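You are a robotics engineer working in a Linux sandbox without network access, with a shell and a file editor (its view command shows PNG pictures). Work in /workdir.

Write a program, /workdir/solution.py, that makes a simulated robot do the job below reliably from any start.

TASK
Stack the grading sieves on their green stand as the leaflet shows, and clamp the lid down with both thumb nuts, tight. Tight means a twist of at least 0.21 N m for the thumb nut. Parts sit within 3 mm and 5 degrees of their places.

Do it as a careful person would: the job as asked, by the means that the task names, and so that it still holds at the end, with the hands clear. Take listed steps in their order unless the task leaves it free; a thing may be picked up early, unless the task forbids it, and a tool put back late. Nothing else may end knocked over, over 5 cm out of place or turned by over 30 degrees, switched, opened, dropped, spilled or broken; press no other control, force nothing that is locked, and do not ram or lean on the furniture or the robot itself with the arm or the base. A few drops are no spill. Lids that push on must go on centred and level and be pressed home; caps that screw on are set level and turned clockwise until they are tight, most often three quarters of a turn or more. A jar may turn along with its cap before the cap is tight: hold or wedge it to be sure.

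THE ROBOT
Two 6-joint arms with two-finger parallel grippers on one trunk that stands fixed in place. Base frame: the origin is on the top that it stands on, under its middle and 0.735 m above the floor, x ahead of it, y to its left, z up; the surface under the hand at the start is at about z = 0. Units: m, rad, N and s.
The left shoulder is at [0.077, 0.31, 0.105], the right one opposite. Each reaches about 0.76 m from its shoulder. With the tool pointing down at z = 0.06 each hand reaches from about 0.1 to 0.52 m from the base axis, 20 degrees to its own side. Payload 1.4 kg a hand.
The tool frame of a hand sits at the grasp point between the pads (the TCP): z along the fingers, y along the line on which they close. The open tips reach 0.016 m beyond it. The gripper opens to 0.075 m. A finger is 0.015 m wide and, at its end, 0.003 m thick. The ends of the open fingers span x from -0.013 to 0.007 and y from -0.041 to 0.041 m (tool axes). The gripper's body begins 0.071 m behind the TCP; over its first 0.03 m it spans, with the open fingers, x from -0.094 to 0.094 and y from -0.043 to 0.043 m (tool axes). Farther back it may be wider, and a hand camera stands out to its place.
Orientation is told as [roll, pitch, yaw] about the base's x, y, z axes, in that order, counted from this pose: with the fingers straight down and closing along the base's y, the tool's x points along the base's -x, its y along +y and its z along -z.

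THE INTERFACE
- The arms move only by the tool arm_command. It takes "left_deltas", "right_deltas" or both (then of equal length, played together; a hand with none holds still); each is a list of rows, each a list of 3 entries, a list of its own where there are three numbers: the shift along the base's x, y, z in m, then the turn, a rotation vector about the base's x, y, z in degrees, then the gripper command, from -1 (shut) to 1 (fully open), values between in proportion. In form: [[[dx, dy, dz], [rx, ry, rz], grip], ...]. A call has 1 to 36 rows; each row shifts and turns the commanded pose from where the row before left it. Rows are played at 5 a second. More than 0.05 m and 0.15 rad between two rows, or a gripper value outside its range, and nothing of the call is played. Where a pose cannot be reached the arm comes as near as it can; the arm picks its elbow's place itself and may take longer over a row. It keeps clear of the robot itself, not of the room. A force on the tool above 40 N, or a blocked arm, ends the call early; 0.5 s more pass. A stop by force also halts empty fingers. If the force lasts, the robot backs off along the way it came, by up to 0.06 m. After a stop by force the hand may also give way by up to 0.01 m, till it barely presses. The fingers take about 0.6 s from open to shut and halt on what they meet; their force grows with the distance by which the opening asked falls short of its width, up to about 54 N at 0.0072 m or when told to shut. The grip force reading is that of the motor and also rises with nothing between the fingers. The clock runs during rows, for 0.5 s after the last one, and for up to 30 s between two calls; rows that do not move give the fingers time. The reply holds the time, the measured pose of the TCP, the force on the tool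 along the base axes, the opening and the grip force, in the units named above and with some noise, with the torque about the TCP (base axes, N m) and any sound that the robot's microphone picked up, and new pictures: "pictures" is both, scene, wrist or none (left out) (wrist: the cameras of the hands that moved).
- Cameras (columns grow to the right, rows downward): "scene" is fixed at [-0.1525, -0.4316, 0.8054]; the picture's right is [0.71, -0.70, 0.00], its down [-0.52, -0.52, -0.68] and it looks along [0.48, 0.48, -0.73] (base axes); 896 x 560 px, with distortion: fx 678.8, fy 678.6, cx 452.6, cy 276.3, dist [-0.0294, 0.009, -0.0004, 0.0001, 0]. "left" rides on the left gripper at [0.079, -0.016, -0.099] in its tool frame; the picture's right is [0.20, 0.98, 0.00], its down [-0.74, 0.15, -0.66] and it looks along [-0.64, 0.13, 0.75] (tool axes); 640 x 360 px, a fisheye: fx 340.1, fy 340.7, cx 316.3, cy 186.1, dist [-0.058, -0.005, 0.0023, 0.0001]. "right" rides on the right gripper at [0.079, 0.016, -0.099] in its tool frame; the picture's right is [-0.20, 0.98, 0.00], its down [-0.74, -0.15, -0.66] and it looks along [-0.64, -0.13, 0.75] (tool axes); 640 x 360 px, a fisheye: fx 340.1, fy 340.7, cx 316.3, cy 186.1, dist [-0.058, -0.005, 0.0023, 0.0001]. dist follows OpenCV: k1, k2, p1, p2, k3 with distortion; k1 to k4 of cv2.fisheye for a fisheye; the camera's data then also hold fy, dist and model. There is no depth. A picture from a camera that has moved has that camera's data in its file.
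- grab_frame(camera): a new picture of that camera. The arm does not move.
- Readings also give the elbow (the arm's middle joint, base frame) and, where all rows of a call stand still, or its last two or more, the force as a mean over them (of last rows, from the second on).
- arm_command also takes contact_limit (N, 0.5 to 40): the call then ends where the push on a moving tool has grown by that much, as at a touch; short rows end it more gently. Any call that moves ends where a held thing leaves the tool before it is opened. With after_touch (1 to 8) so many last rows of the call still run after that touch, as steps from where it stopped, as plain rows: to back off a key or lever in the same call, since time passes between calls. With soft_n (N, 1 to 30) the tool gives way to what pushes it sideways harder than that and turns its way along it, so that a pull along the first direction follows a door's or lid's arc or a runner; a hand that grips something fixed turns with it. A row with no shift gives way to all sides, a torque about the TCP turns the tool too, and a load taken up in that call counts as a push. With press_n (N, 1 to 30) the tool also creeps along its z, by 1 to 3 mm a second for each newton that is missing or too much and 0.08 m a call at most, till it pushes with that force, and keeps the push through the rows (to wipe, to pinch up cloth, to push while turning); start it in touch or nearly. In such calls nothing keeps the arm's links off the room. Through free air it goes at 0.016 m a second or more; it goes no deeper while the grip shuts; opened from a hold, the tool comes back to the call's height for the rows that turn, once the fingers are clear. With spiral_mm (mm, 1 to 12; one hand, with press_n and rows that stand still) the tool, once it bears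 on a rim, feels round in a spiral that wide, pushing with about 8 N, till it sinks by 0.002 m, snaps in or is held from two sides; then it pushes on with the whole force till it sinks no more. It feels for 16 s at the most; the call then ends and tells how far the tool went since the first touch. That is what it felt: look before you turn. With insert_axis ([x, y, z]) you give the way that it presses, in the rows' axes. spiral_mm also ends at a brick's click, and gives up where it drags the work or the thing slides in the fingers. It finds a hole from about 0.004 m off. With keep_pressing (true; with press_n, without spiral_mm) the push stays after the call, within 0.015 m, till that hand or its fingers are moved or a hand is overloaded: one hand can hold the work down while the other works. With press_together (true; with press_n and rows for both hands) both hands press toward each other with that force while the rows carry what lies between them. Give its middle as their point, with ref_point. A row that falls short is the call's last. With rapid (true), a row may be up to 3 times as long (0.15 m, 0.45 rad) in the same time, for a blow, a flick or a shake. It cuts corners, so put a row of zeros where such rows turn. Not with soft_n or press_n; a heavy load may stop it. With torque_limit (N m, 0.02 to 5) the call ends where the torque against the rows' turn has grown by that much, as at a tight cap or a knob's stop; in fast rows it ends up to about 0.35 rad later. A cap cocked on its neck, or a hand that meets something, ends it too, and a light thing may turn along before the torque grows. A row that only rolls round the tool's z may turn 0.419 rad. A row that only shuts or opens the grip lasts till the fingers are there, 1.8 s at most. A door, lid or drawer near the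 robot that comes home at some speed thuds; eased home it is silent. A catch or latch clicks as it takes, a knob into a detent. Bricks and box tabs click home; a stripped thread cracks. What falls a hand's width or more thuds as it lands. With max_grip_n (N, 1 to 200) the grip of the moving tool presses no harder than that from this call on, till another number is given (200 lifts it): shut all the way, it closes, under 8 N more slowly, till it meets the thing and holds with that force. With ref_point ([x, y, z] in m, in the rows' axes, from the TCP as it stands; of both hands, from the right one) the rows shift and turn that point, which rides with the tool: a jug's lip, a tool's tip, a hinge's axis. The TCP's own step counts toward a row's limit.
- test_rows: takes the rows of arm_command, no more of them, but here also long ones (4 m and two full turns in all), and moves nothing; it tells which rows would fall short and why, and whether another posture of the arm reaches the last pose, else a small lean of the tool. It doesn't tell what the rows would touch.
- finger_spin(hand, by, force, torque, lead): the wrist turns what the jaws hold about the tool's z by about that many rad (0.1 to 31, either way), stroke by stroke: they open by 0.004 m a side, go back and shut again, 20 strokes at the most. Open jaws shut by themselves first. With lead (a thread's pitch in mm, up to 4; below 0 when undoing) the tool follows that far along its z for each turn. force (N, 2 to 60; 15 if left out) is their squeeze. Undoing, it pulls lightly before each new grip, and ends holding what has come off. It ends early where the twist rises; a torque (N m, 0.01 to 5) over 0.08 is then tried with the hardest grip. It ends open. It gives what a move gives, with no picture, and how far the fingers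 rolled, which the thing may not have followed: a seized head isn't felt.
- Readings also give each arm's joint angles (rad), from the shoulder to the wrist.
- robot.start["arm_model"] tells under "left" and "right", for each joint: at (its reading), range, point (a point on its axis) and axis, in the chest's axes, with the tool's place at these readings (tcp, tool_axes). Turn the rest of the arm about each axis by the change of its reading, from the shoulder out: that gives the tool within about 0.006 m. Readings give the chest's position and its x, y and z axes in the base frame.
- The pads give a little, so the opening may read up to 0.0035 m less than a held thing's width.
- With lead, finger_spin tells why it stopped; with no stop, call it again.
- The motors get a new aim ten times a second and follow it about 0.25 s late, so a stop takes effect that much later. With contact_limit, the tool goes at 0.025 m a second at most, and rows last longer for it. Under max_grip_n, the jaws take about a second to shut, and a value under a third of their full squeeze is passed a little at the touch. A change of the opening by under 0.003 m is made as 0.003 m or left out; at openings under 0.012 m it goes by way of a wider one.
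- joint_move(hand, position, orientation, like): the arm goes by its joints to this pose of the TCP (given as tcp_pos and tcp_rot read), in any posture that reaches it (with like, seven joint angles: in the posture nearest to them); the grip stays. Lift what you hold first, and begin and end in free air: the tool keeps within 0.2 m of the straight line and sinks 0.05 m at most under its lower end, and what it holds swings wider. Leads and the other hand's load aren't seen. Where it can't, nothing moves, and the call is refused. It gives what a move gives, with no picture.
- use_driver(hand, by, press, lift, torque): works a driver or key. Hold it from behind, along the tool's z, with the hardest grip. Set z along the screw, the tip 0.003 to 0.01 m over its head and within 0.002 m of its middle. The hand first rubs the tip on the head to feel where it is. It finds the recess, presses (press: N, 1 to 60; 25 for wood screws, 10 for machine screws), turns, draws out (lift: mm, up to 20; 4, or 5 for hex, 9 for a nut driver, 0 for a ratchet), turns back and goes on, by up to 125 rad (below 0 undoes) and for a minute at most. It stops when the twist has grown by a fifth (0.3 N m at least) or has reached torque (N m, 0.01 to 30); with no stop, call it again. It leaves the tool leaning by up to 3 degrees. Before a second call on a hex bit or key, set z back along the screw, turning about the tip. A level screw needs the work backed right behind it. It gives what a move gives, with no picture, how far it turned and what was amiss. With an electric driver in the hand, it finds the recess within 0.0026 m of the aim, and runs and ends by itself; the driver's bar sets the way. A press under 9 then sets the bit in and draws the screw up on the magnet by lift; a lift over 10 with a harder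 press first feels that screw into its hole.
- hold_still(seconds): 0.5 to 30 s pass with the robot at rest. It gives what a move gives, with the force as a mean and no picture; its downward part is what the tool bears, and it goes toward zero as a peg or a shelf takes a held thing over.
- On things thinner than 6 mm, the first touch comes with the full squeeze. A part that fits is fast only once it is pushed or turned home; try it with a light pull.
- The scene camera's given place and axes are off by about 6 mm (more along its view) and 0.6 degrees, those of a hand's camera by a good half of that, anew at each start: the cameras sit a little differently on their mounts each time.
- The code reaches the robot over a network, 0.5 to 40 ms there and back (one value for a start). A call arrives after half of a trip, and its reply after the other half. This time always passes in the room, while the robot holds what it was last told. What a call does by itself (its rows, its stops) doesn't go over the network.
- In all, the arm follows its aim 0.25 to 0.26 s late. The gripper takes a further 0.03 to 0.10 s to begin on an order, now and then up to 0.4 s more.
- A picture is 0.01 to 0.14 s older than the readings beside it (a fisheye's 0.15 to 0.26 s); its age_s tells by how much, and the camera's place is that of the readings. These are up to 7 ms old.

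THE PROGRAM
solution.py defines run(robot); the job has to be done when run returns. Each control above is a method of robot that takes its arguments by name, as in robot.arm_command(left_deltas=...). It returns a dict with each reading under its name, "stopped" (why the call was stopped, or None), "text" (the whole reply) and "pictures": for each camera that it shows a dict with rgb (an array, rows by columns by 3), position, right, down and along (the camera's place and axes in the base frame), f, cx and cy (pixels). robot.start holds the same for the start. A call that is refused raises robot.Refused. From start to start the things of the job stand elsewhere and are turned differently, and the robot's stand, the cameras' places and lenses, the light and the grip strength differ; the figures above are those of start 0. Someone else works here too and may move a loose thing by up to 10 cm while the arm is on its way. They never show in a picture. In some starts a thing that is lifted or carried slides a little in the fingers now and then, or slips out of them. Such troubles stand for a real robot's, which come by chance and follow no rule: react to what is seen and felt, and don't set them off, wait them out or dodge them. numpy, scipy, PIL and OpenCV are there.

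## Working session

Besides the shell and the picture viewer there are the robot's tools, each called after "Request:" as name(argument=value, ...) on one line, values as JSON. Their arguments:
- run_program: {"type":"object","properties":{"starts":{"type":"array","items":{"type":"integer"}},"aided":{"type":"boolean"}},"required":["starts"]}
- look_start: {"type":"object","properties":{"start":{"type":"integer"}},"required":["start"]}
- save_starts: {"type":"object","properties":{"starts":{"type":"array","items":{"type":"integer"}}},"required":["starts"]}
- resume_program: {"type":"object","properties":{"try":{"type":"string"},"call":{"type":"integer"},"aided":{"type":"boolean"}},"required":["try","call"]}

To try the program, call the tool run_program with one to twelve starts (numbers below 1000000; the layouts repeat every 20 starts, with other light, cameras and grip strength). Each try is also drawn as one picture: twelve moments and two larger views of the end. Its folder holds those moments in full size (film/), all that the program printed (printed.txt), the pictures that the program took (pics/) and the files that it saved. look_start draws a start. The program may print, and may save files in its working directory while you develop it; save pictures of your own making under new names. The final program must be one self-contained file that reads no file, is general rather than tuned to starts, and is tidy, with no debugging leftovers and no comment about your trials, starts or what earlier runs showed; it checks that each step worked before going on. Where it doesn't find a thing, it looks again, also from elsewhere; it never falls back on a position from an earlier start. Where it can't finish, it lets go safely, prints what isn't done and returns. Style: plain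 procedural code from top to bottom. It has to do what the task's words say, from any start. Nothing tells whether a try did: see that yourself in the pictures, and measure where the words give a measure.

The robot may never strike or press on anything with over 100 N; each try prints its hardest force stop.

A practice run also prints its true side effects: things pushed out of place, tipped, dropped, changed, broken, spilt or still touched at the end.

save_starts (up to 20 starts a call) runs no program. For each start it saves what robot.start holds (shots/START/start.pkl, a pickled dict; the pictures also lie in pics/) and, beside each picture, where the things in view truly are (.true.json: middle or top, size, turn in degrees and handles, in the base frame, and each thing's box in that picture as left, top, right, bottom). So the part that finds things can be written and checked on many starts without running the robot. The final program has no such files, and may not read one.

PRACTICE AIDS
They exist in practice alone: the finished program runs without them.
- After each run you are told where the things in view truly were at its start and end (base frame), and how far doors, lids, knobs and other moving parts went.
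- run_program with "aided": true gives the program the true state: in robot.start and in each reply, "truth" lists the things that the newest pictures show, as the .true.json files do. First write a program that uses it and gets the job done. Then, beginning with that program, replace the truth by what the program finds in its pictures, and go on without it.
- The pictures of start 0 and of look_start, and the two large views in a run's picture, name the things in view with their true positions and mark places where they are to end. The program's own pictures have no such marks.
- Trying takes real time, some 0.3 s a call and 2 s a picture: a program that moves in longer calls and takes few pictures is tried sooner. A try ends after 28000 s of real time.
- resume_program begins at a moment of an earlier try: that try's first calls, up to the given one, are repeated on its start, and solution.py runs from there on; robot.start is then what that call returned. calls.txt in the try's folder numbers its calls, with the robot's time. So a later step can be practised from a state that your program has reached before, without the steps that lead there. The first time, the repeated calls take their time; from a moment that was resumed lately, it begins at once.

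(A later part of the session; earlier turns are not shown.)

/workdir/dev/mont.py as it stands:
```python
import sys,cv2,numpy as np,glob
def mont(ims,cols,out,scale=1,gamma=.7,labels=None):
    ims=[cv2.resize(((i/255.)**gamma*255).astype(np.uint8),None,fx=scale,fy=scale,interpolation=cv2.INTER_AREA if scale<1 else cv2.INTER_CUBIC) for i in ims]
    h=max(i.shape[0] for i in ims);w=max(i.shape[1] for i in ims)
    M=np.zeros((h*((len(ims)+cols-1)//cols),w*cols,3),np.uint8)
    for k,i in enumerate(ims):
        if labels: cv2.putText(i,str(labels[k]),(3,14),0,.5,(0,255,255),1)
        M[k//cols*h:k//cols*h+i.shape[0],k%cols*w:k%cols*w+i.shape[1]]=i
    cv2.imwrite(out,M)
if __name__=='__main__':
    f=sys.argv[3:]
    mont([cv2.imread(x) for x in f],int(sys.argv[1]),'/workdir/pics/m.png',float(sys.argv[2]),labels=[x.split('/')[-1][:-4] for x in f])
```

```bash
cd /workdir/dev && cat p2_vision.py; cat ol.py dbg.py
```

```text
# ---------------------------------------------------------------- cameras

def camera(picture):
    """Lens, given pose and the features of a picture: log red/blue, log green/red and log brightness."""
    logs = np.log(cv2.GaussianBlur(picture["rgb"].astype(np.float32), (0, 0), 0.8) + 12)
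    axes = np.array([picture["right"], picture["down"], picture["along"]], float).T
    return {"pose": (np.array(picture["position"], float), axes), "rgb": picture["rgb"],
            "f": np.array([picture["f"], picture.get("fy", picture["f"])]), "c": np.array([picture["cx"], picture["cy"]]),
            "dist": np.array(picture.get("dist", np.zeros(5)), float), "fisheye": picture.get("model") == "fisheye",
            "features": np.dstack([logs[..., 0] - logs[..., 2], logs[..., 1] - logs[..., 0], logs.mean(2)])}


def stretch(cam, t):
    k = cam["dist"]
    if cam["fisheye"]:
        return 1 + t * (k[0] + t * (k[1] + t * (k[2] + t * k[3])))
    return 1 + t * (k[0] + t * (k[1] + t * k[4]))


def project(cam, pose, P):
    X = (np.asarray(P, float) - pose[0]) @ pose[1]
    r = np.hypot(X[..., 0], X[..., 1]) + 1e-12
    a = np.arctan2(r, X[..., 2])
    a = a if cam["fisheye"] else np.tan(np.minimum(a, 1.3))
    return X[..., :2] * (a * stretch(cam, np.minimum(a * a, 2.0)) / r)[..., None] * cam["f"] + cam["c"]


def sample(image, pixels, outside=0):
    g = np.asarray(pixels, np.float32)
    flat = g if g.ndim == 3 else g[None]
    values = cv2.remap(image, flat[..., 0], flat[..., 1], cv2.INTER_LINEAR, borderValue=(outside,) * 3)
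    return values if g.ndim == 3 else values[0]


# ---------------------------------------------------------------- edge models
# An edge is an array with a row for each point: place (3), tangent (3), outward direction (3), the change of the
# features on going outward (3; zeros for any change), and the radius by which the edge is rounded (1).

LEAFLET_SLOPE = ry(np.arctan2(LEAFLET_LEAN, LEAFLET_TOP))
ANY, LIGHTER, DARKER = (0, 0, 0), (0, 0, 1), (0, 0, -1)
OFF_WOOD, OFF_GREEN, OFF_STEEL, OFF_BRASS = (-1, 0, 0), (0.3, -0.8, 0.1), (1, 0, 0), (-0.7, 0, 0.2)
OFF_BAND = {"fine": (0.7, -0.3, 0), "medium": (-0.6, 0, 0), "coarse": (-0.3, 0.6, 0)}


def edge(P, T, out, change, rounding=0.0):
    rows = np.empty((len(P), 13))
    rows[:, :3], rows[:, 3:6], rows[:, 6:9], rows[:, 9:12], rows[:, 12] = P, T, out, change, rounding
    return rows


def line_edge(a, b, n, out, change, rounding=0.0):
    a, b = np.asarray(a, float), np.asarray(b, float)
    return edge(a + (b - a) * ((np.arange(n) + 0.5) / n)[:, None], unit(b - a), out, change, rounding)


def ring_edge(pose, height, radius, n, change, arc=(0, np.pi), rounding=0.0, out=(1, 0)):
    """An arc, given by its middle and half its angle; out is the outward direction's radial and upward part."""
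    a = arc[0] + arc[1] * ((2 * np.arange(n) + 1) / n - 1)
    c, s, (x, y, z) = np.cos(a)[:, None], np.sin(a)[:, None], pose[1].T
    radial = c * x + s * y
    P = pose[0] + z * height + (radius - rounding * out[0]) * radial
    return edge(P, c * y - s * x, out[0] * radial + out[1] * z, change, rounding)


def in_sight(eye, pose, radius):
    """The arcs of a cylinder that face the eye and that face away from it."""
    d = pose[1].T @ (eye - pose[0])
    a, half = np.arctan2(d[1], d[0]), np.arccos(min(radius / (np.hypot(d[0], d[1]) + 1e-9), 0.9))
    return (a, half - 0.12), (a + np.pi, np.pi - half)


def flank_edges(eye, pose, low, high, radius, n, change):
    """Both sides of a cylinder's outline."""
    z = pose[1][:, 2]
    out = unit(np.cross(z, pose[0] - eye))
    return np.vstack([line_edge(pose[0] + z * low, pose[0] + z * high, n, s * out, change, radius) for s in (1, -1)])


def slab_edges(eye, pose, half, low, high, spacing, change, rounding=0.0):
    """The outline of a flat box as seen from above."""
    edges = []
    for k in range(4):
        out, along = (pose[1] @ rz(k * np.pi / 2)).T[:2]
        middle = pose[0] + out * (half[k % 2] - rounding)
        middle = middle + pose[1][:, 2] * (low + rounding if (eye - middle) @ out > 0 else high - rounding)
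        reach = along * (half[1 - k % 2] - 2 * rounding - 0.001)
        count = int(2 * half[1 - k % 2] / spacing + 0.37)
        edges.append(line_edge(middle - reach, middle + reach, count, out, change, rounding))
    return np.vstack(edges)


def finger_edges(gap):
    """The fingers' outlines in the tool's frame."""
    corners = np.array([[8.2, 1.7, 11], [8.2, 6.1, -13.8], [8.3, 21.1, -50], [-10.8, -1.0, 3.3], [-63.9, 2.4, -54.8]]) * 1e-3
    edges = []
    for s in (1, -1):
        P = (corners + [0, gap / 2, 0]) * [1, s, 1]
        edges += [line_edge(P[0], P[1], 12, [0, s, 0], LIGHTER), line_edge(P[1], P[2], 24, [0, s, 0], LIGHTER),
                  line_edge(P[3], P[4], 24, [0, -s, 0], LIGHTER)]
    return np.vstack(edges)


def finger_mask(cam, mount, gap):
    """The pixels that the gripper covers."""
    mask = np.zeros(cam["rgb"].shape[:2], np.uint8)
    tip = [[8, 0, 16], [8, 3, 16], [0, 0, 16], [8, 6, -14], [8, 0, -14], [-26, 0, -14], [-24, 5, -14]]
    root = [[8, 6, -14], [8, 0, -14], [-26, 0, -14], [8, 22, -50], [8, 23, -64], [8, 2, -64], [-70, 2, -60], [-70, 23, -64]]
    hulls = [(np.array(h) * 1e-3 + [0, gap / 2, 0]) * [1, s, 1] for h in (tip, root) for s in (1, -1)]
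    hulls.append(np.array([[0.008, y, z] for y in np.linspace(-0.05, 0.05, 5) for z in (-0.064, -0.085)]))
    for P in hulls:
        cv2.fillConvexPoly(mask, cv2.convexHull(np.round(project(cam, mount, P)).astype(np.int32)), 1)
    return np.maximum(cv2.dilate(mask, np.ones((7, 7))), lens_mask(cam))


def lens_mask(cam):
    """The dark corners of a fisheye picture."""
    v, u = np.indices(cam["rgb"].shape[:2])
    return (cam["fisheye"] & (np.hypot(u - cam["c"][0], v - cam["c"][1]) > 0.97 * cam["f"][0])).astype(np.uint8)


def hidden(eye, P, solids):
    """Which points lie behind one of the solids: (pose, a cylinder's radius or a box's half sizes, low, high)."""
    behind = np.zeros(len(P), bool)
    end = 1 - 0.002 / np.linalg.norm(P - eye, axis=1)
    for pose, size, low, high in solids:
        e, d = (eye - pose[0]) @ pose[1], (P - eye) @ pose[1] + 1e-12
        if np.isscalar(size):
            a, b = (d[:, :2] ** 2).sum(1), d[:, :2] @ e[:2]
            root = np.sqrt(np.maximum(b * b - a * (e[:2] @ e[:2] - size ** 2), 0))
            spans = [((-b - root) / a, (-b + root) / a)]
        else:
            spans = [((-size[i] - e[i]) / d[:, i], (size[i] - e[i]) / d[:, i]) for i in (0, 1)]
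        spans = np.sort(spans + [((low - e[2]) / d[:, 2], (high - e[2]) / d[:, 2])], axis=1)
        behind |= np.maximum(spans[:, 0].max(0), 0) < np.minimum(spans[:, 1].min(0), end)
    return behind


# ---------------------------------------------------------------- fitting models to a picture

def edge_places(eye, rows):
    across = unit(np.cross(rows[:, 3:6], rows[:, :3] - eye))
    return rows[:, :3] + across * (rows[:, 12] * np.sign((across * rows[:, 6:9]).sum(1)))[:, None]


def thinned(pixels):
    """Picks points so that they lie some pixels apart."""
    way = np.cumsum(np.linalg.norm(np.diff(pixels, axis=0, prepend=pixels[:1]), axis=1)) // 2.5
    return np.diff(way, prepend=-1) > 0


def edge_peaks(cam, mask, pixels, normals, change, reach):
    """Across each model point: the offsets searched, how much each looks like its edge, and the exact offsets."""
    steps = np.arange(-reach - 1, reach + 1.01, 0.5)
    grid = pixels[:, None] + steps[None, :, None] * normals[:, None]
    along = (normals[:, ::-1] * [1, -1])[:, None]
    profile = sum(sample(cam["features"], grid + a * along) for a in (-1.3, 0, 1.3)) / 3
    slope = profile[:, 4:] - profile[:, :-4]
    steps, grid = steps[2:-2], grid[:, 2:-2]
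    any_change = np.linalg.norm(slope * [1, 1, 0.7], axis=2)
    strength = np.where(change.any(1)[:, None], (slope * change[:, None]).sum(2), any_change)
    before, here, after = strength[:, :-2], strength[:, 1:-1], strength[:, 2:]
    found = (here > before) & (here >= after) & (here > 0.04) & (sample(mask, grid, 1)[:, 1:-1] == 0)
    exact = steps[1:-1] + np.where(found, 0.25 * (before - after) / np.minimum(before - 2 * here + after, -1e-9), 0)
    return steps[1:-1], found * np.minimum(here / 0.14, 1), exact


def coarse_search(steps, peaks, J, offset, cov, precision, reach):
    """The step of the parameters that puts most model points on edges, by random search that narrows down."""
    step, rows = np.zeros(J.shape[1]), np.arange(len(J))
    for blur in np.geomspace(max(reach / 6, 1.5), 1.2, 6):
        near = gaussian_filter1d(maximum_filter1d(peaks, int(2 * blur) | 1, axis=1), 1.4 * blur, axis=1)
        near[:, [0, -1]] = 0
        X = chance.multivariate_normal(step, cov, 1200)
        X[0] = step
        index = np.clip(np.round((X @ J.T - steps[0]) * 2).astype(int), 0, len(steps) - 1)
        score = near[rows, index].sum(1) - (((X + offset) @ precision) * (X + offset)).sum(1)
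        top = X[np.argsort(-score)[:40]]
        step, cov = top[:12].mean(0), 1.3 * np.cov(top.T).reshape(cov.shape)
    return step


def fit_edges(cam, model, mean, cov, mask, start=None, spread=None):
    """Finds x for which model(x) = (camera pose, {name: edge}, solids) lies on the picture's edges.

    mean and cov tell what is known beforehand; the search begins at start and covers spread.
    Returns x, its covariance, the picture's own evidence (normal equations about x), and for each name the
    number of points in view and the share of them that lie on an edge.
    """
    x, precision = np.array(mean if start is None else start, float), np.linalg.inv(cov)
    spread = cov if spread is None else spread
    size = np.array(mask.shape[::-1])
    mask = cv2.copyMakeBorder(mask[3:-3, 3:-3], 3, 3, 3, 3, cv2.BORDER_CONSTANT, value=1)

    def pixels_at(x, count):
        pose, edges, _ = model(x)
        return np.resize(project(cam, pose, edge_places(pose[0], np.vstack(list(edges.values())))), (count, 2))

    for share in (1.0, 0.1, 0.0, 0.0):
        pose, edges, solids = model(x)
        rows = np.vstack(list(edges.values()))
        names = np.concatenate([[name] * len(e) for name, e in edges.items()])
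        P = edge_places(pose[0], rows)
        u = project(cam, pose, P)
        normals = unit(project(cam, pose, P + 1e-4 * rows[:, 3:6]) - u)[:, ::-1] * [1, -1]
        normals *= np.sign(((project(cam, pose, P + 1e-4 * rows[:, 6:9]) - u) * normals).sum(1))[:, None]
        J = np.stack([((pixels_at(x + 1e-6 * e, len(u)) - u) * normals).sum(1) / 1e-6 for e in np.eye(len(x))], 1)
        steady = np.abs(J).max(1) < 3e4  # points jump where a face turns out of sight
        keep = (u > 2).all(1) & (u < size - 3).all(1) & ((P - pose[0]) @ pose[1][:, 2] > 0)
        keep &= steady & ~hidden(pose[0], P, solids) & thinned(u)
        if share == 0:
            keep &= sample(mask, u, 1) == 0
        if keep.sum() < 8:
            return {"x": x, "cov": cov, "A": 0 * cov, "b": 0 * x, "quality": 0.0, "seen": {name: (0, 0.0) for name in edges}}
        u, normals, J, rows, names = u[keep], normals[keep], J[keep], rows[keep], names[keep]
        reach = int(np.clip(3 * np.percentile(np.sqrt(share * ((J @ spread) * J).sum(1)), 90), 5, 70))
        steps, peaks, exact = edge_peaks(cam, mask, u, normals, rows[:, 9:12], reach)
        step = coarse_search(steps, peaks, J, x - mean, share * spread, precision, reach) if reach > 5 else 0 * x
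        for width in (2.5, 2, 1.5, 1.2, 1, 1):
            misses = exact - (J @ step)[:, None]
            nearest = np.arange(len(u)), (peaks * np.exp(-0.5 * (misses / (1.3 * width)) ** 2)).argmax(1)
            miss = misses[nearest]
            weight = 0.7 * peaks[nearest] / (1 + (miss / width) ** 2) ** 2
            A, b = (J * weight[:, None]).T @ J, (J * weight[:, None]).T @ miss
            last = np.linalg.solve(A + precision, b - precision @ (x + step - mean))
            step = step + last
        x = x + step
    hit = (peaks[nearest] > 0) & (np.abs(miss) < 1.5)
    counts = {name: int((names == name).sum()) for name in edges}
    seen = {name: (count, float(hit[names == name].sum() / max(count, 1))) for name, count in counts.items()}
    quality = float((peaks[nearest] * np.exp(-0.5 * miss ** 2)).mean())
    return {"x": x, "cov": np.linalg.inv(A + precision), "A": A, "b": b - A @ last, "quality": quality, "seen": seen}


def agreement(fit, names):
    """The number of these edges' points that were confirmed, and their share of those in view."""
    hits = sum(fit["seen"][name][0] * fit["seen"][name][1] for name in names)
    return hits, hits / max(sum(fit["seen"][name][0] for name in names), 1)


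def best_fit(names, *arguments, start, spread):
    """Fits as fit_edges does, and searches again more widely while the named edges agree badly."""
    fits = []
    for scale in (1, 0.4, 3, 6):
        fits.append(fit_edges(*arguments, start=start, spread=spread * scale))
        if agreement(fits[-1], names)[1] > 0.75:
            break
    return max(fits, key=lambda fit: agreement(fit, names)[0])


def find_mount(hand, cam):
    """The camera's pose in the tool's frame, from where it sees the open fingers."""
    s = SIDE[hand]
    along, right = unit(np.array([-0.6428, s * 0.1334, 0.7543])), np.array([s * 0.2032, 0.9791, 0])
    right = unit(right - along * (right @ along))
    drawn = np.array([0.079, -s * 0.0165, -0.0987]), np.array([right, np.cross(along, right), along]).T
    edges, cov = {"fingers": finger_edges(opening(hand))}, np.diag([0.0035 ** 2] * 3 + [0.004 ** 2] * 3)
    fit = fit_edges(cam, lambda x: (nudged(drawn, x), edges, []), np.zeros(6), cov, lens_mask(cam))
    return nudged(drawn, fit["x"])


# ---------------------------------------------------------------- models of the things
# A thing's pose has its origin in the middle of its foot; world["things"] holds those that are not in a hand.

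def all_poses():
    return {**{name: world[name] for name in ("board", "stand", "leaflet") if name in world}, **world["things"]}


def all_solids(but=None):
    return [solid for name, pose in all_poses().items() if name != but for solid in solids_of(name, pose)]


def rod_foot(k, stand=None):
    stand = stand or world["stand"]
    return stand[0] + stand[1][:, 1] * ROD_OFFSET * k


def board_edges(eye, pose):
    return slab_edges(eye, pose, BOARD_HALF, 0, BOARD_TOP, 0.01, OFF_WOOD)


def leaflet_edges(_, pose):
    corners = [pose[0] + pose[1] @ [LEAFLET_LEAN * up, LEAFLET_HALF * side, LEAFLET_TOP * up]
               for up, side in ((0, 1), (0, -1), (1, -1), (1, 1))]
    return np.vstack([line_edge(a, b, 30, unit(a + b - corners[0] - corners[2]), DARKER)
                      for a, b in zip(corners, corners[1:] + corners[:1])])


def stand_edges(eye, pose):
    edges = {"plate": slab_edges(eye, pose, PLATE_HALF, PLATE_LOW, PLATE_TOP, 0.005, OFF_GREEN, PLATE_ROUND)}
    near, far = in_sight(eye, pose, SEAT_OUTER)
    edges["seat"] = np.vstack([ring_edge(pose, SEAT_TOP, SEAT_OUTER, 20, DARKER, near),
                               ring_edge(pose, SEAT_TOP, SEAT_INNER, 20, LIGHTER, (far[0], 1.1))])
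    rods = [(rod_foot(k, pose), pose[1]) for k in (1, -1)]
    edges["rods"] = np.vstack([flank_edges(eye, rod, 0.04, 0.165, ROD_RADIUS, 20, ANY) for rod in rods])
    edges["tips"] = np.vstack([flank_edges(eye, rod, 0.165, ROD_TOP - 0.002, THREAD_RADIUS, 12, ANY) for rod in rods])
    return edges


def sieve_edges(eye, name, pose):
    near, far = in_sight(eye, pose, RIM_RADIUS)
    band = OFF_BAND.get(name, ANY)
    edges = [flank_edges(eye, pose, BAND_LOW, BAND_HIGH, RIM_RADIUS, 6, band)]
    if name in OFF_BAND:
        edges += [ring_edge(pose, z, RIM_RADIUS, 24, band, near, out=(0, s)) for z, s in ((BAND_LOW, -1), (BAND_HIGH, 1))]
    if name not in world["stack"][1:]:
        edges.append(ring_edge(pose, SHOULDER, RIM_RADIUS, 12 if name in OFF_BAND else 24, ANY, near))
    if name not in world["stack"][:-1]:
        edges += [ring_edge(pose, SIEVE_HEIGHT - BEAD, RIM_RADIUS, 44, ANY, far, BEAD),
                  ring_edge(pose, BEAD_LOW, RIM_RADIUS, 20, OFF_STEEL, near),
                  ring_edge(pose, SIEVE_HEIGHT - BEAD, MOUTH_RADIUS, 20, ANY, near, BEAD, (-1, 0))]
    return np.vstack(edges)


def lid_edges(eye, pose):
    holes = [ring_edge(shifted(pose, pose[1][:, 0] * ROD_OFFSET * k), BAR_TOP, HOLE_RADIUS, 14, ANY) for k in (1, -1)]
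    discs = [ring_edge(pose, LID_DISC, DISC_RADIUS, 30, ANY, (k * np.pi / 2, 1.2)) for k in (1, -1)]
    bar = slab_edges(eye, pose, BAR_HALF, BAR_TOP, BAR_TOP, 0.003, ANY)
    facing = ((eye - bar[:, :3]) * bar[:, 6:9]).sum(1) > 0
    beyond = np.abs((bar[:, :3] - pose[0]) @ pose[1][:, 0]) > RIM_RADIUS
    under = bar[beyond] - np.r_[pose[1][:, 2] * (BAR_TOP - BAR_LOW), np.zeros(10)]
    far = in_sight(eye, pose, KNOB_RADIUS)[1]
    return np.vstack(holes + discs + [bar[facing | beyond], under[facing[beyond]],
                                      ring_edge(pose, KNOB_TOP - KNOB_ROUND, KNOB_RADIUS, 12, LIGHTER, far, KNOB_ROUND),
                                      flank_edges(eye, pose, KNOB_TOP - 0.014, KNOB_TOP - 0.002, KNOB_RADIUS, 4, LIGHTER)])


def drum_edges(eye, pose, low, high, radius, n, change):
    """The outline of a cylinder: the arc of its lower end, that of its upper end, and its flanks."""
    arcs = in_sight(eye, pose, radius)
    level = pose[1][:, 2] @ (eye - pose[0])
    return [ring_edge(pose, low, radius, n, change, arcs[int(level < low)], out=(1, -1)),
            ring_edge(pose, high, radius, n, change, arcs[int(level > high)], out=(1, 1)),
            flank_edges(eye, pose, low, high, radius, n // 6, change)]


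def face_in_sight(eye, nut):
    """The height of that end of a nut which the eye sees."""
    return NUT_HEIGHT * (nut[1][:, 2] @ (eye - nut[0]) > NUT_HEIGHT / 2)


def nut_edges(eye, pose):
    face, near = face_in_sight(eye, pose), in_sight(eye, pose, NUT_RADIUS)[0]
    hub = ring_edge(pose, 0, HUB_RADIUS, 14, OFF_BRASS, near, out=(1, -1)) if face else ring_edge(pose, 0, HUB_RADIUS, 20, ANY)
    bore = ring_edge(pose, face, BORE_RADIUS, 10, ANY)
    brim = ring_edge(pose, max(face, HUB_HEIGHT), NUT_RADIUS, 14, ANY, near)
    return np.vstack(drum_edges(eye, pose, HUB_HEIGHT, NUT_HEIGHT, NUT_RADIUS, 24, OFF_BRASS) + [hub, bore, brim])


def edges_of(eye, name, pose):
    if name == "stand":
        return stand_edges(eye, pose)
    if name in ROUND_PARTS:
        return {name: sieve_edges(eye, name, pose)}
    return {name: {"board": board_edges, "leaflet": leaflet_edges, "lid": lid_edges}.get(name, nut_edges)(eye, pose)}


def solids_of(name, pose):
    """Cylinders and boxes that a thing fills."""
    if name == "leaflet":
        return [(compose(pose, (np.array([0.003, 0, 0]), LEAFLET_SLOPE)), (0.001, LEAFLET_HALF - 0.002), 0, LEAFLET_TOP)]
    if name == "board":
        return [(pose, np.subtract(BOARD_HALF, 0.001), 0, BOARD_TOP - 0.001)]
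    if name == "stand":
        return [(pose, np.subtract(PLATE_HALF, 0.002), PLATE_LOW, PLATE_TOP - 0.002)]
    if name in ROUND_PARTS:
        return [(pose, RIM_RADIUS - 0.003, SHOULDER, SIEVE_HEIGHT - 0.004)]
    if name == "lid":
        return [(pose, RIM_RADIUS - 0.001, 0.008, LID_DISC - 0.001),
                (pose, np.subtract(BAR_HALF, 0.0005), BAR_LOW + 0.0005, BAR_TOP - 0.0005),
                (pose, KNOB_RADIUS - 0.001, BAR_TOP + 0.004, KNOB_TOP - 0.001)]
    return [(pose, NUT_RADIUS - 0.0006, HUB_HEIGHT + 0.0004, NUT_HEIGHT - 0.0004),
            (pose, HUB_RADIUS - 0.0006, 0.0004, HUB_HEIGHT)]


def nudged_thing(name, pose, x):
    """A thing's pose shifted by x[:3], and turned by x[3:] about its own axes at the height at which it is gripped."""
    pivot = (SIEVE_HEIGHT if name in ORDER else KNOB_TOP - 0.01 if name == "lid" else 0.012) * UP
    turn = rot(x[3:])
    return compose(shifted(pose, x[:3]), (pivot - turn @ pivot, turn))


def look(hand, free=None, picture=None):
    """Takes a wrist picture and learns the hand's true pose from it.

    free gives things, lying or held, whose poses are found too: {name: six spreads of shift and turn}.
    Returns the fit; its "poses" are those things' poses. The caller decides whether to believe them.
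    """
    cam = camera(picture or still_picture(hand))
    free, mount, read, held = free or {}, state["mount"][hand], read_pose(hand), state["held"][hand]
    state["looks"] += 1
    error, error_cov = hand_error(hand, read)
    loose = np.ravel(list(free.values()))
    fixed = [name for name in ["board", "stand"] + world["stack"] if name not in free]

    def poses_at(x):
        tool = nudged(read, x)
        poses = all_poses()
        if held:
            poses[held[0]] = compose(tool, held[1])
        if len(x) > 6:
            nudges = np.zeros(len(loose))
            nudges[loose > 0] = x[6:]
            poses.update({name: nudged_thing(name, poses[name], nudge) for name, nudge in zip(free, nudges.reshape(-1, 6))})
        return compose(tool, mount), poses

    def model(x):
        eye, poses = poses_at(x)
        drawn = fixed + [name for name in free if len(x) > 6 or name in ["board", "stand"] + world["stack"]]
        return (eye, {part: rows for name in drawn for part, rows in edges_of(eye[0], name, poses[name]).items()},
                [solid for name, pose in poses.items() for solid in solids_of(name, pose)])

    marks = ["board", "plate", "seat", "rods"] + world["stack"]
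    mask = finger_mask(cam, mount, opening(hand))
    fit = best_fit(marks, cam, model, error, error_cov, mask, start=error, spread=2 * error_cov)
    extra = np.diag(loose[loose > 0] ** 2)
    if free:
        rest = np.zeros(len(extra))
        start, near = (fit["x"], fit["cov"]) if agreement(fit, marks)[1] > 0.5 else (error, error_cov)
        fit = best_fit(free, cam, model, np.r_[error, rest], block_diag(error_cov, extra), mask,
                       start=np.r_[start, rest], spread=block_diag(near, extra))
    fit["eye"], fit["poses"] = poses_at(fit["x"])
    fit.update(cam=cam, mask=mask, tool=nudged(read, fit["x"]), model=model)
    fit["located"] = any(hits > 20 and share > 0.55 for hits, share in (agreement(fit, marks), agreement(fit, fit["seen"])))
    if fit["located"]:
        A, b, extra = fit["A"], fit["b"], np.linalg.inv(extra)
        gain = A[:6, 6:] @ np.linalg.inv(A[6:, 6:] + extra)
        values, vectors = np.linalg.eigh(A[:6, :6] - gain @ A[6:, :6])
        roots = np.sqrt(np.maximum(values, 1e-3))
        L = (vectors * roots).T
        pull = b[:6] - gain @ (b[6:] - extra @ fit["x"][6:])
        note_error(hand, error_basis(hand, read), L, L @ fit["x"][:6] + vectors.T @ pull / roots)
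    return fit
import sys,json,glob,os
for f in ('p1_head','p2_vision','p3_motion'): exec(open(f'/workdir/dev/{f}.py').read())
for f in ('p4_survey','p5_plan','p6_task'):
    if os.path.exists(f'/workdir/dev/{f}.py'): exec(open(f'/workdir/dev/{f}.py').read())
raw_look=look
exec(open('/workdir/dev/dbg.py').read().split('#RUNTIME')[0])
from mont import mont
def loadpic(f):
    p=json.load(open(f[:-4]+'.json')); p['rgb']=cv2.imread(f)[...,::-1].copy(); return p
def loadlog(d):
    L=pickle.load(open(d+'/log.pkl','rb'))
    fs=sorted([f for f in glob.glob(d+'/pics/*.png') if 'scene' not in f and '/000_' not in f],key=lambda f:int(os.path.basename(f).split('_')[0]))
    for e,f in zip(L,fs[-len(L):]): e['pic']['rgb']=cv2.imread(f)[...,::-1].copy(); e['file']=f
    return L
def restore(e):
    s,r,w=copy.deepcopy(e['snap']);state.clear();state.update(s);state['reading']=r;world.clear();world.update(w)
def rundir(n): return glob.glob(f'/workdir/runs/{int(n):03d}_*')[0]


import pickle, copy, traceback, time
np.set_printoptions(precision=4, suppress=True, linewidth=200)
LOG = []
_call, _look = call, look
def call(name, **kw):
    r = _call(name, **kw)
    state['ncall'] = state.get('ncall', 0) + (name != 'grab_frame')
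    if r.get('truth'): state['truth'] = {**state.get('truth', {}), **{t['name'] + ('' if t['name'] != 'thumb nut' else str(i)): t for i, t in enumerate(r['truth'])}}; state['truth_now'] = r['truth']
    if r.get('pictures'): state['pic'] = r['pictures']
    if r.get('stopped'): print('   STOP', name, r['stopped'])
    for l in r.get('text', '').split('\n'):
        if 'sound' in l or 'hear' in l or 'out of reach' in l: print('   SOUND', state['ncall'], l)
    if 't' in r: state['t'] = r['t']
    state['reply'] = r
    return r
def snapshot():
    return copy.deepcopy(({k: v for k, v in state.items() if k not in ('robot', 'reading', 'pic', 'reply', 'truth', 'truth_now', 'scene')}, {k: v for k, v in state['reading'].items() if k.startswith(('left_', 'right_'))}, world))
def overlay(cam, pose, edges, solids=(), scale=1.5):
    im = cv2.resize(((cam['rgb'][..., ::-1] / 255.) ** .75 * 255).astype(np.uint8), None, fx=scale, fy=scale, interpolation=cv2.INTER_CUBIC)
    for e in edges.values():
        for u in project(cam, pose, edge_places(pose[0], e)[~hidden(pose[0], edge_places(pose[0], e), solids)]):
            if np.abs(u).max() < 3000: cv2.circle(im, tuple(np.round(((u + .5) * scale - .5) * 16).astype(int)), 10, (0, 255, 0), -1, cv2.LINE_AA, 4)
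    return im
def look(hand, free=None, picture=None, **kw):
    picture = picture or still_picture(hand)
    snap = snapshot(); before = true_pose(hand)
    fit = _look(hand, free, picture, **kw)
    n = len(LOG)
    LOG.append(dict(hand=hand, free=free, kw=kw, pic={**picture, 'rgb': None}, snap=snap, truth=state.get('truth_now'), x=fit['x'], poses=fit['poses'], tool=fit['tool'], seen=fit['seen'], ncall=state.get('ncall')))
    d = difference(fit['tool'], before)
    print(f"   look{n} c{state.get('ncall')} {hand[0]} {'ok' if fit['located'] else 'LOST'} d", np.round(d[:3] * 1e3, 1), np.round(np.degrees(d[3:]), 1), 'sd', np.round(np.sqrt(np.diag(fit['cov'])[:3]) * 1e3, 1), ' '.join(f'{k}:{a}/{b:.2f}' for k, (a, b) in fit['seen'].items() if a), *[f"| {k} {np.round(fit['poses'][k][0] * 1e3, 1)} tilt {tilt_of(fit['poses'][k][1]):.1f}" for k in free or {}])
    cv2.imwrite(f'look{n:03d}.jpg', overlay(fit['cam'], *fit['model'](fit['x'])), [1, 80])
    return fit
def show(hand, tag=''):
    r = state['reading']; p, R = true_pose(hand); d = difference(read_pose(hand), state['aim'][hand])
    print(tag, 'c%s' % state.get('ncall'), 'p', np.round(p * 1e3, 1), 'lag', np.round(d[:3] * 1e3, 1), np.round(np.degrees(d[3:]), 1), 'F', r[hand + '_contact_force'], 'T', r[hand + '_wrist_torque'], 'open', r[hand + '_opening'], r[hand + '_finger_force'])
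NAMES = {'catch pan': 'pan', 'fine sieve': 'fine', 'medium sieve': 'medium', 'coarse sieve': 'coarse', 'clamp lid': 'lid'}
def world_from_truth(truth):
    n = 0
    for t in truth:
        c, a = np.array(t['centre']), np.radians(t['yaw'])
        if t['name'] in NAMES: world['things'][NAMES[t['name']]] = (at_height(c, t['foot_top_z'][0]), rz(a))
        elif t['name'] == 'thumb nut': world['things'][f'nut{n}'] = (at_height(c, t['foot_top_z'][0]), np.eye(3)); n += 1
        elif t['name'] == 'sieve leaflet': world['leaflet'] = (at_height(c, 0) - [.0965, 0, 0], rz(a + np.pi / 2))
        else: world['stand' if 'stand' in t['name'] else 'board'] = (at_height(c, 0), rz(a + np.pi / 2))
def tell(*names):
    r = call('grab_frame', camera='scene')
    for t in r.get('truth', []):
        if any(n in t['name'] for n in names): print('   TRUE', t['name'], t['centre'], 'yaw', t['yaw'], 'tilt', t['tilt'], t['foot_top_z'])
def save():
    pickle.dump(LOG, open('log.pkl', 'wb')); pickle.dump(snapshot(), open('end.pkl', 'wb'))

def resume(robot, path):
    s, r, w = pickle.load(open(path, 'rb'))
    begin(robot); state.update(s); state['reading'].update(r); state['reading'].update({k: v for k, v in robot.start.items() if k.startswith(('left_', 'right_'))}); world.update(w)
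def note(*a):
    def f(v):
        if isinstance(v, dict): return '{' + ', '.join(f'{k}: {f(x)}' for k, x in v.items()) + '}'
        if isinstance(v, tuple) and len(v) == 2 and np.shape(v[1]) == (3, 3): return f"{np.round(v[0] * 1e3, 1)}" + f(v[1])
        if np.shape(v) == (3, 3): return f"<yaw {yaw_of(v * np.sign(v[2, 2])):.0f} tilt {tilt_of(v):.0f}>"
        return f'{v:.2f}' if isinstance(v, float) else str(v)
    print('  ', *map(f, a))
#RUNTIME
import builtins
TRACE = open('trace.txt', 'w')
def print(*a, **k):
    builtins.print(*a, file=TRACE, flush=True)
    if a and str(a[0]).startswith(('Trying', 'Stopped', 'Nothing', 'Could', 'The grader', 'Traceback', '!')): builtins.print(f"c{state.get('ncall')}", *a)
def traced(fn, after=False):
    def g(*a, **k):
        if not after: print('>>', fn.__name__, f"c{state.get('ncall')} t{state.get('t')}", *[x for x in a if isinstance(x, (str, int))])
        r = fn(*a, **k)
        if after: show(a[0], '     ' + fn.__name__)
        return r
    return g
for _n in ('find', 'pick', 'insert', 'put_down', 'stack', 'start_nut', 'run_down', 'tighten', 'recover', 'study_nut', 'look_at'): globals()[_n] = traced(globals()[_n])
for _n in ('lower',): globals()[_n] = traced(globals()[_n], True)
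_steer = steer
def steer(*a):
    r = _steer(*a); state.setdefault('steps', []).append('%.1f/%.1f/%.1f' % (r[0] * 1e3, r[1] * 1e3, sag_of(a[0]) * 1e3)); return r
_lower = lower
def lower(*a):
    state['steps'] = []
    r = _lower(*a); print('        h/miss/sag', *state['steps']); return r
_run = run
def run(robot):
    t = time.time()
    try: _run(robot)
    except Exception: print(traceback.format_exc())
    print('! calls', state.get('ncall'), 'looks', len(LOG), 'real %.0f s' % (time.time() - t))
    save()
```

```bash
cd /workdir/runs; ls | tail -12; cd 052_start574; ls; grep -n "drop first\|drop second\|TRUE\|Trying\|>> " trace.txt | sed -n '1,200p' | tail -70; cat /workdir/dev/t_fall.py
```

```text
051_start570
051_start571
051_start572
051_start573
052_start574
052_start575
052_start576
052_start577
052_start578
052_start579
052_start580
052_start581
calls.txt
end.pkl
film
film.png
log.pkl
look000.jpg
look001.jpg
look002.jpg
look003.jpg
look004.jpg
look005.jpg
look006.jpg
look007.jpg
look008.jpg
look009.jpg
look010.jpg
look011.jpg
look012.jpg
look013.jpg
look014.jpg
look015.jpg
look016.jpg
look017.jpg
look018.jpg
look019.jpg
look020.jpg
look021.jpg
look022.jpg
look023.jpg
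look024.jpg
look025.jpg
look026.jpg
look027.jpg
look028.jpg
look029.jpg
look030.jpg
look031.jpg
look032.jpg
look033.jpg
look034.jpg
look035.jpg
look036.jpg
look037.jpg
look038.jpg
look039.jpg
look040.jpg
look041.jpg
look042.jpg
look043.jpg
look044.jpg
look045.jpg
look046.jpg
look047.jpg
look048.jpg
look049.jpg
look050.jpg
look051.jpg
look052.jpg
look053.jpg
look054.jpg
look055.jpg
look056.jpg
look057.jpg
look058.jpg
look059.jpg
look060.jpg
look061.jpg
look062.jpg
look063.jpg
look064.jpg
look065.jpg
look066.jpg
look067.jpg
look068.jpg
look069.jpg
look070.jpg
look071.jpg
look072.jpg
look073.jpg
look074.jpg
look075.jpg
look076.jpg
look077.jpg
look078.jpg
look079.jpg
look080.jpg
look081.jpg
look082.jpg
look083.jpg
look084.jpg
look085.jpg
look086.jpg
look087.jpg
look088.jpg
look089.jpg
look090.jpg
look091.jpg
look092.jpg
look093.jpg
look094.jpg
look095.jpg
look096.jpg
look097.jpg
look098.jpg
look099.jpg
look100.jpg
look101.jpg
look102.jpg
look103.jpg
look104.jpg
look105.jpg
look106.jpg
look107.jpg
look108.jpg
look109.jpg
look110.jpg
look111.jpg
look112.jpg
look113.jpg
look114.jpg
look115.jpg
look116.jpg
look117.jpg
look118.jpg
look119.jpg
look120.jpg
look121.jpg
look122.jpg
look123.jpg
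look124.jpg
look125.jpg
look126.jpg
look127.jpg
look128.jpg
look129.jpg
look130.jpg
look131.jpg
look132.jpg
look133.jpg
look134.jpg
look135.jpg
look136.jpg
look137.jpg
look138.jpg
look139.jpg
look140.jpg
look141.jpg
look142.jpg
look143.jpg
look144.jpg
look145.jpg
look146.jpg
look147.jpg
look148.jpg
look149.jpg
look150.jpg
look151.jpg
look152.jpg
look153.jpg
look154.jpg
look155.jpg
look156.jpg
look157.jpg
look158.jpg
look159.jpg
look160.jpg
look161.jpg
look162.jpg
look163.jpg
look164.jpg
look165.jpg
look166.jpg
look167.jpg
look168.jpg
look169.jpg
look170.jpg
look171.jpg
look172.jpg
look173.jpg
look174.jpg
look175.jpg
look176.jpg
look177.jpg
look178.jpg
look179.jpg
look180.jpg
look181.jpg
look182.jpg
look183.jpg
look184.jpg
look185.jpg
look186.jpg
look187.jpg
look188.jpg
look189.jpg
look190.jpg
look191.jpg
look192.jpg
look193.jpg
look194.jpg
look195.jpg
look196.jpg
look197.jpg
look198.jpg
look199.jpg
look200.jpg
look201.jpg
look202.jpg
look203.jpg
look204.jpg
look205.jpg
look206.jpg
look207.jpg
look208.jpg
pics
printed.txt
solution.py
trace.txt
354:>> look_at c489 t954.4
356:>> look_at c491 t957.9
358:>> look_at c495 t970.1
360:>> look_at c498 t979.7
363:>> look_at c501 t991.6
365:>> look_at c503 t999.3
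367:>> look_at c506 t1011.8
369:>> look_at c508 t1019.0
371:>> look_at c512 t1034.5
373:>> look_at c515 t1046.1
375:>> look_at c519 t1060.5
377:>> look_at c523 t1068.0
379:>> look_at c525 t1072.2
381:>> look_at c528 t1080.3
383:>> look_at c531 t1090.1
385:>> look_at c534 t1097.8
387:Trying again: the second nut is nowhere to be seen.
388:>> recover c538 t1104.3
389:>> start_nut c538 t1104.3 second nut
390:>> find c538 t1104.3 second nut
391:>> look_at c538 t1104.3
393:>> look_at c541 t1113.5
395:>> look_at c545 t1125.9
397:>> look_at c548 t1135.7
401:>> look_at c550 t1140.8
403:>> look_at c553 t1155.8
405:>> look_at c556 t1162.1
407:>> look_at c558 t1170.5
409:>> look_at c561 t1175.8
411:>> look_at c563 t1185.1
413:>> look_at c567 t1199.5
415:>> look_at c570 t1206.4
417:>> look_at c572 t1210.5
419:>> look_at c575 t1218.5
421:>> look_at c578 t1227.8
423:>> look_at c581 t1235.6
425:Trying again: the second nut is nowhere to be seen.
426:>> recover c584 t1241.7
427:>> start_nut c584 t1241.7 second nut
428:>> find c584 t1241.7 second nut
429:>> look_at c584 t1241.7
431:>> look_at c586 t1248.8
433:>> look_at c589 t1252.8
435:>> look_at c593 t1264.0
438:>> study_nut c595 t1270.5 second nut
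439:>> look_at c595 t1270.5
441:Trying again: the second nut is not where it was.
442:>> recover c598 t1282.0
443:>> start_nut c598 t1282.0 second nut
444:>> find c598 t1282.0 second nut
445:>> look_at c598 t1282.0
447:>> look_at c600 t1285.2
449:>> look_at c602 t1289.2
451:>> look_at c604 t1293.9
453:>> look_at c606 t1299.6
455:>> look_at c608 t1304.5
457:>> look_at c610 t1308.2
459:>> look_at c612 t1316.1
461:>> look_at c615 t1327.4
463:>> look_at c618 t1340.0
465:>> look_at c622 t1355.4
467:>> look_at c625 t1365.3
469:>> look_at c628 t1378.0
471:>> look_at c632 t1393.7
473:>> look_at c636 t1408.8
475:>> look_at c638 t1412.5
477:Trying again: the second nut is nowhere to be seen.
478:>> recover c640 t1417.8
479:>> start_nut c640 t1417.8 second nut
480:>> find c640 t1417.8 second nut
exec(open('ol.py').read())
import time,re
NM={v:k for k,v in NAMES.items()}
for s in sys.argv[1:]:
    L=loadlog(glob.glob('/workdir/runs/'+s)[0]); n=0
    for i,e in enumerate(L):
        restore(e)
        lost=[p for p in PARTS if p in state['hints'] and not any(h and h[0]==p for h in state['held'].values()) and p not in world['stack'] and (p not in world['things'] or (e['free'] and p in e['free'] and e['seen'][p][1]<0.55))]
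        if not lost: continue
        name=lost[0]; n+=1
        if n>40: break
        world['things'].pop(name,None)
        v=raw_look(e['hand'],None,e['pic'])
        t=time.time(); got=[]
        note=lambda *a: got.append(a)
        find_fallen(v,name)
        _,_,q,pts,pose=got[0]
        tr=[t_ for t_ in e['truth'] or [] if t_['name']==NM[name]]; st=[t_ for t_ in e['truth'] or [] if 'stand' in t_['name']]
        mid=pose[0]+pose[1][:,2]*0.021
        err=np.round((mid-world['stand'][0]-(np.array(tr[0]['centre'])-at_height(st[0]['centre'],0)))*1e3) if tr and st else None
        print(s,i,name,'%.2f %d'%(q,pts),'FOUND' if name in world['things'] else '     ',np.round(pose[0]*1e3),'tilt %.0f'%tilt_of(pose[1]),'err',err,tr and tr[0]['tilt'],'%.1fs'%(time.time()-t),flush=True)
```

```bash
cd /workdir/runs; for d in 574 575 578 579 580 581; do echo == $d; grep -n -A1 "drop first\|drop second" 052_start$d/trace.txt | cut -c1-200;  grep -n -A4 "drop first\|drop second" 052_start$d/trace.txt | grep "TRUE" | cut -c1-200; done; sed -n 345,362p 052_start574/trace.txt | cut -c1-220;  sed -n 433,441p 052_start574/trace.txt | cut -c1-220
```

```text
== 574
192:! drop first nut [-50.   6.   0.] 30
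193-   TRUE thumb nut [0.366, 0.333, 0.018] yaw 51.0 tilt 0 [0.009, 0.027]
193-   TRUE thumb nut [0.366, 0.333, 0.018] yaw 51.0 tilt 0 [0.009, 0.027]
194-   TRUE thumb nut [0.338, 0.032, 0.036] yaw 139.0 tilt 0 [0.027, 0.045]
== 575
169:! drop first nut [-38.  -0.   0.] 30
170-   TRUE thumb nut [0.303, 0.078, 0.036] yaw 113.0 tilt 0 [0.027, 0.045]
170-   TRUE thumb nut [0.303, 0.078, 0.036] yaw 113.0 tilt 0 [0.027, 0.045]
171-   TRUE thumb nut [0.376, 0.301, 0.018] yaw -90.0 tilt 0 [0.009, 0.027]
== 578
154:! drop first nut [-66.  -2.   0.] 30
155-   TRUE thumb nut [0.238, -0.025, 0.018] yaw -173.0 tilt 180 [0.009, 0.027]
--
249:! drop second nut [-42.  14.   0.] 30
250-   TRUE thumb nut [0.341, -0.024, 0.196] yaw 19.0 tilt 0 [0.187, 0.205]
155-   TRUE thumb nut [0.238, -0.025, 0.018] yaw -173.0 tilt 180 [0.009, 0.027]
250-   TRUE thumb nut [0.341, -0.024, 0.196] yaw 19.0 tilt 0 [0.187, 0.205]
251-   TRUE thumb nut [0.302, 0.129, 0.036] yaw 120.0 tilt 0 [0.027, 0.045]
== 579
162:! drop first nut [-57.   4.   0.] 30
163-   TRUE thumb nut [0.476, 0.38, 0.018] yaw 126.0 tilt 0 [0.009, 0.027]
163-   TRUE thumb nut [0.476, 0.38, 0.018] yaw 126.0 tilt 0 [0.009, 0.027]
164-   TRUE thumb nut [0.329, 0.031, 0.036] yaw -80.0 tilt 0 [0.027, 0.045]
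== 580
179:! drop first nut [-37.  -6.   0.] 30
180-   TRUE thumb nut [0.488, 0.386, 0.018] yaw 18.0 tilt 0 [0.009, 0.027]
180-   TRUE thumb nut [0.488, 0.386, 0.018] yaw 18.0 tilt 0 [0.009, 0.027]
181-   TRUE thumb nut [0.353, 0.023, 0.036] yaw -142.0 tilt 0 [0.027, 0.045]
== 581
189:! drop first nut [-54.  16.   0.] 30
190-   TRUE thumb nut [0.287, 0.092, 0.036] yaw -54.0 tilt 0 [0.027, 0.045]
190-   TRUE thumb nut [0.287, 0.092, 0.036] yaw -54.0 tilt 0 [0.027, 0.045]
>> start_nut c486 t939.1 second nut
>> find c486 t939.1 second nut
>> study_nut c486 t939.1 second nut
>> look_at c486 t939.1
   look123 c489 r ok d [ 0.4 -0.2  0.1] [-0.   0.1 -0. ] sd [0.3 0.2 0.1] board:90/0.99 plate:86/0.98 seat:18/0.67 rods:38/1.00 pan:32/0.78 fine:41/0.71 medium:40/1.00 coarse:22/1.00
Trying again: the second nut is not where it was.
>> recover c489 t954.4
>> start_nut c489 t954.4 second nut
>> find c489 t954.4 second nut
>> look_at c489 t954.4
   look124 c491 r ok d [0.2 0.3 0.5] [-0.1  0.1  0.1] sd [0.4 0.2 0.2] board:119/0.97 plate:78/0.95 seat:20/0.70 rods:59/0.78 tips:17/0.59 pan:35/0.86 fine:60/0.53 medium:60/0.92 coarse:59/0.97 lid:132/0.83
>> look_at c491 t957.9
   look125 c495 l ok d [-0.1 -0.4  0.1] [-0.  0.  0.] sd [0.4 0.4 0.4] board:134/0.99 plate:75/0.79 seat:18/0.83 rods:38/0.79 pan:29/0.76 fine:47/0.83 medium:44/0.86 coarse:37/0.89
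>> look_at c495 t970.1
   look126 c498 r ok d [-1.9 -0.1 -1.1] [ 0.1 -0.3  0.4] sd [0.3 0.5 0.4] board:195/0.95 plate:75/0.84 seat:13/0.38 rods:43/0.91 tips:10/1.00 pan:25/0.80 fine:24/0.67 medium:22/0.82 coarse:23/0.96 lid:42/0.95
>> look_at c498 t979.7
   look127 c501 l ok d [-0.5  1.9  0.5] [ 0.  -0.  -0.1] sd [0.2 0.4 0.2] board:97/0.98 plate:82/0.72 seat:20/0.60 rods:27/0.78 pan:36/0.94 fine:54/0.50 medium:45/0.80 coarse:28/0.68 lid:10/0.70
   nut 90 0.45 20 [  80.5 -624.1   14.4]<yaw -35 tilt 90>
>> look_at c589 t1252.8
   look158 c593 r ok d [-0.3 -0.1 -0.4] [ 0.1 -0.1  0.1] sd [0.3 0.4 0.4] board:196/0.95 plate:76/0.95 seat:15/0.33 rods:44/0.98 tips:10/1.00 pan:26/0.77 fine:24/0.67 medium:22/0.77 coarse:21/1.00 lid:40/0.95
>> look_at c593 t1264.0
   look159 c595 r ok d [-0.2  0.5  0.2] [-0.1 -0.   0. ] sd [0.2 0.3 0.2] board:95/0.97 plate:82/0.84 seat:20/0.75 rods:26/0.96 pan:36/0.83 fine:57/0.47 medium:47/0.79 coarse:30/0.93 lid:15/0.87
   nut 91 0.58 24 [132.1 636.7  14.7]<yaw -146 tilt 91>
>> study_nut c595 t1270.5 second nut
>> look_at c595 t1270.5
   look160 c598 l LOST d [-0. -0. -0.] [ 0.  0. -0.] sd [2.3 2.1 1.6] 
Trying again: the second nut is not where it was.
```

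```bash
cd /workdir; python3 dev/mont.py 2 0.8 runs/052_start574/look123.jpg runs/052_start574/look124.jpg runs/052_start574/look125.jpg runs/052_start574/look127.jpg
```

```text
(no output)
```

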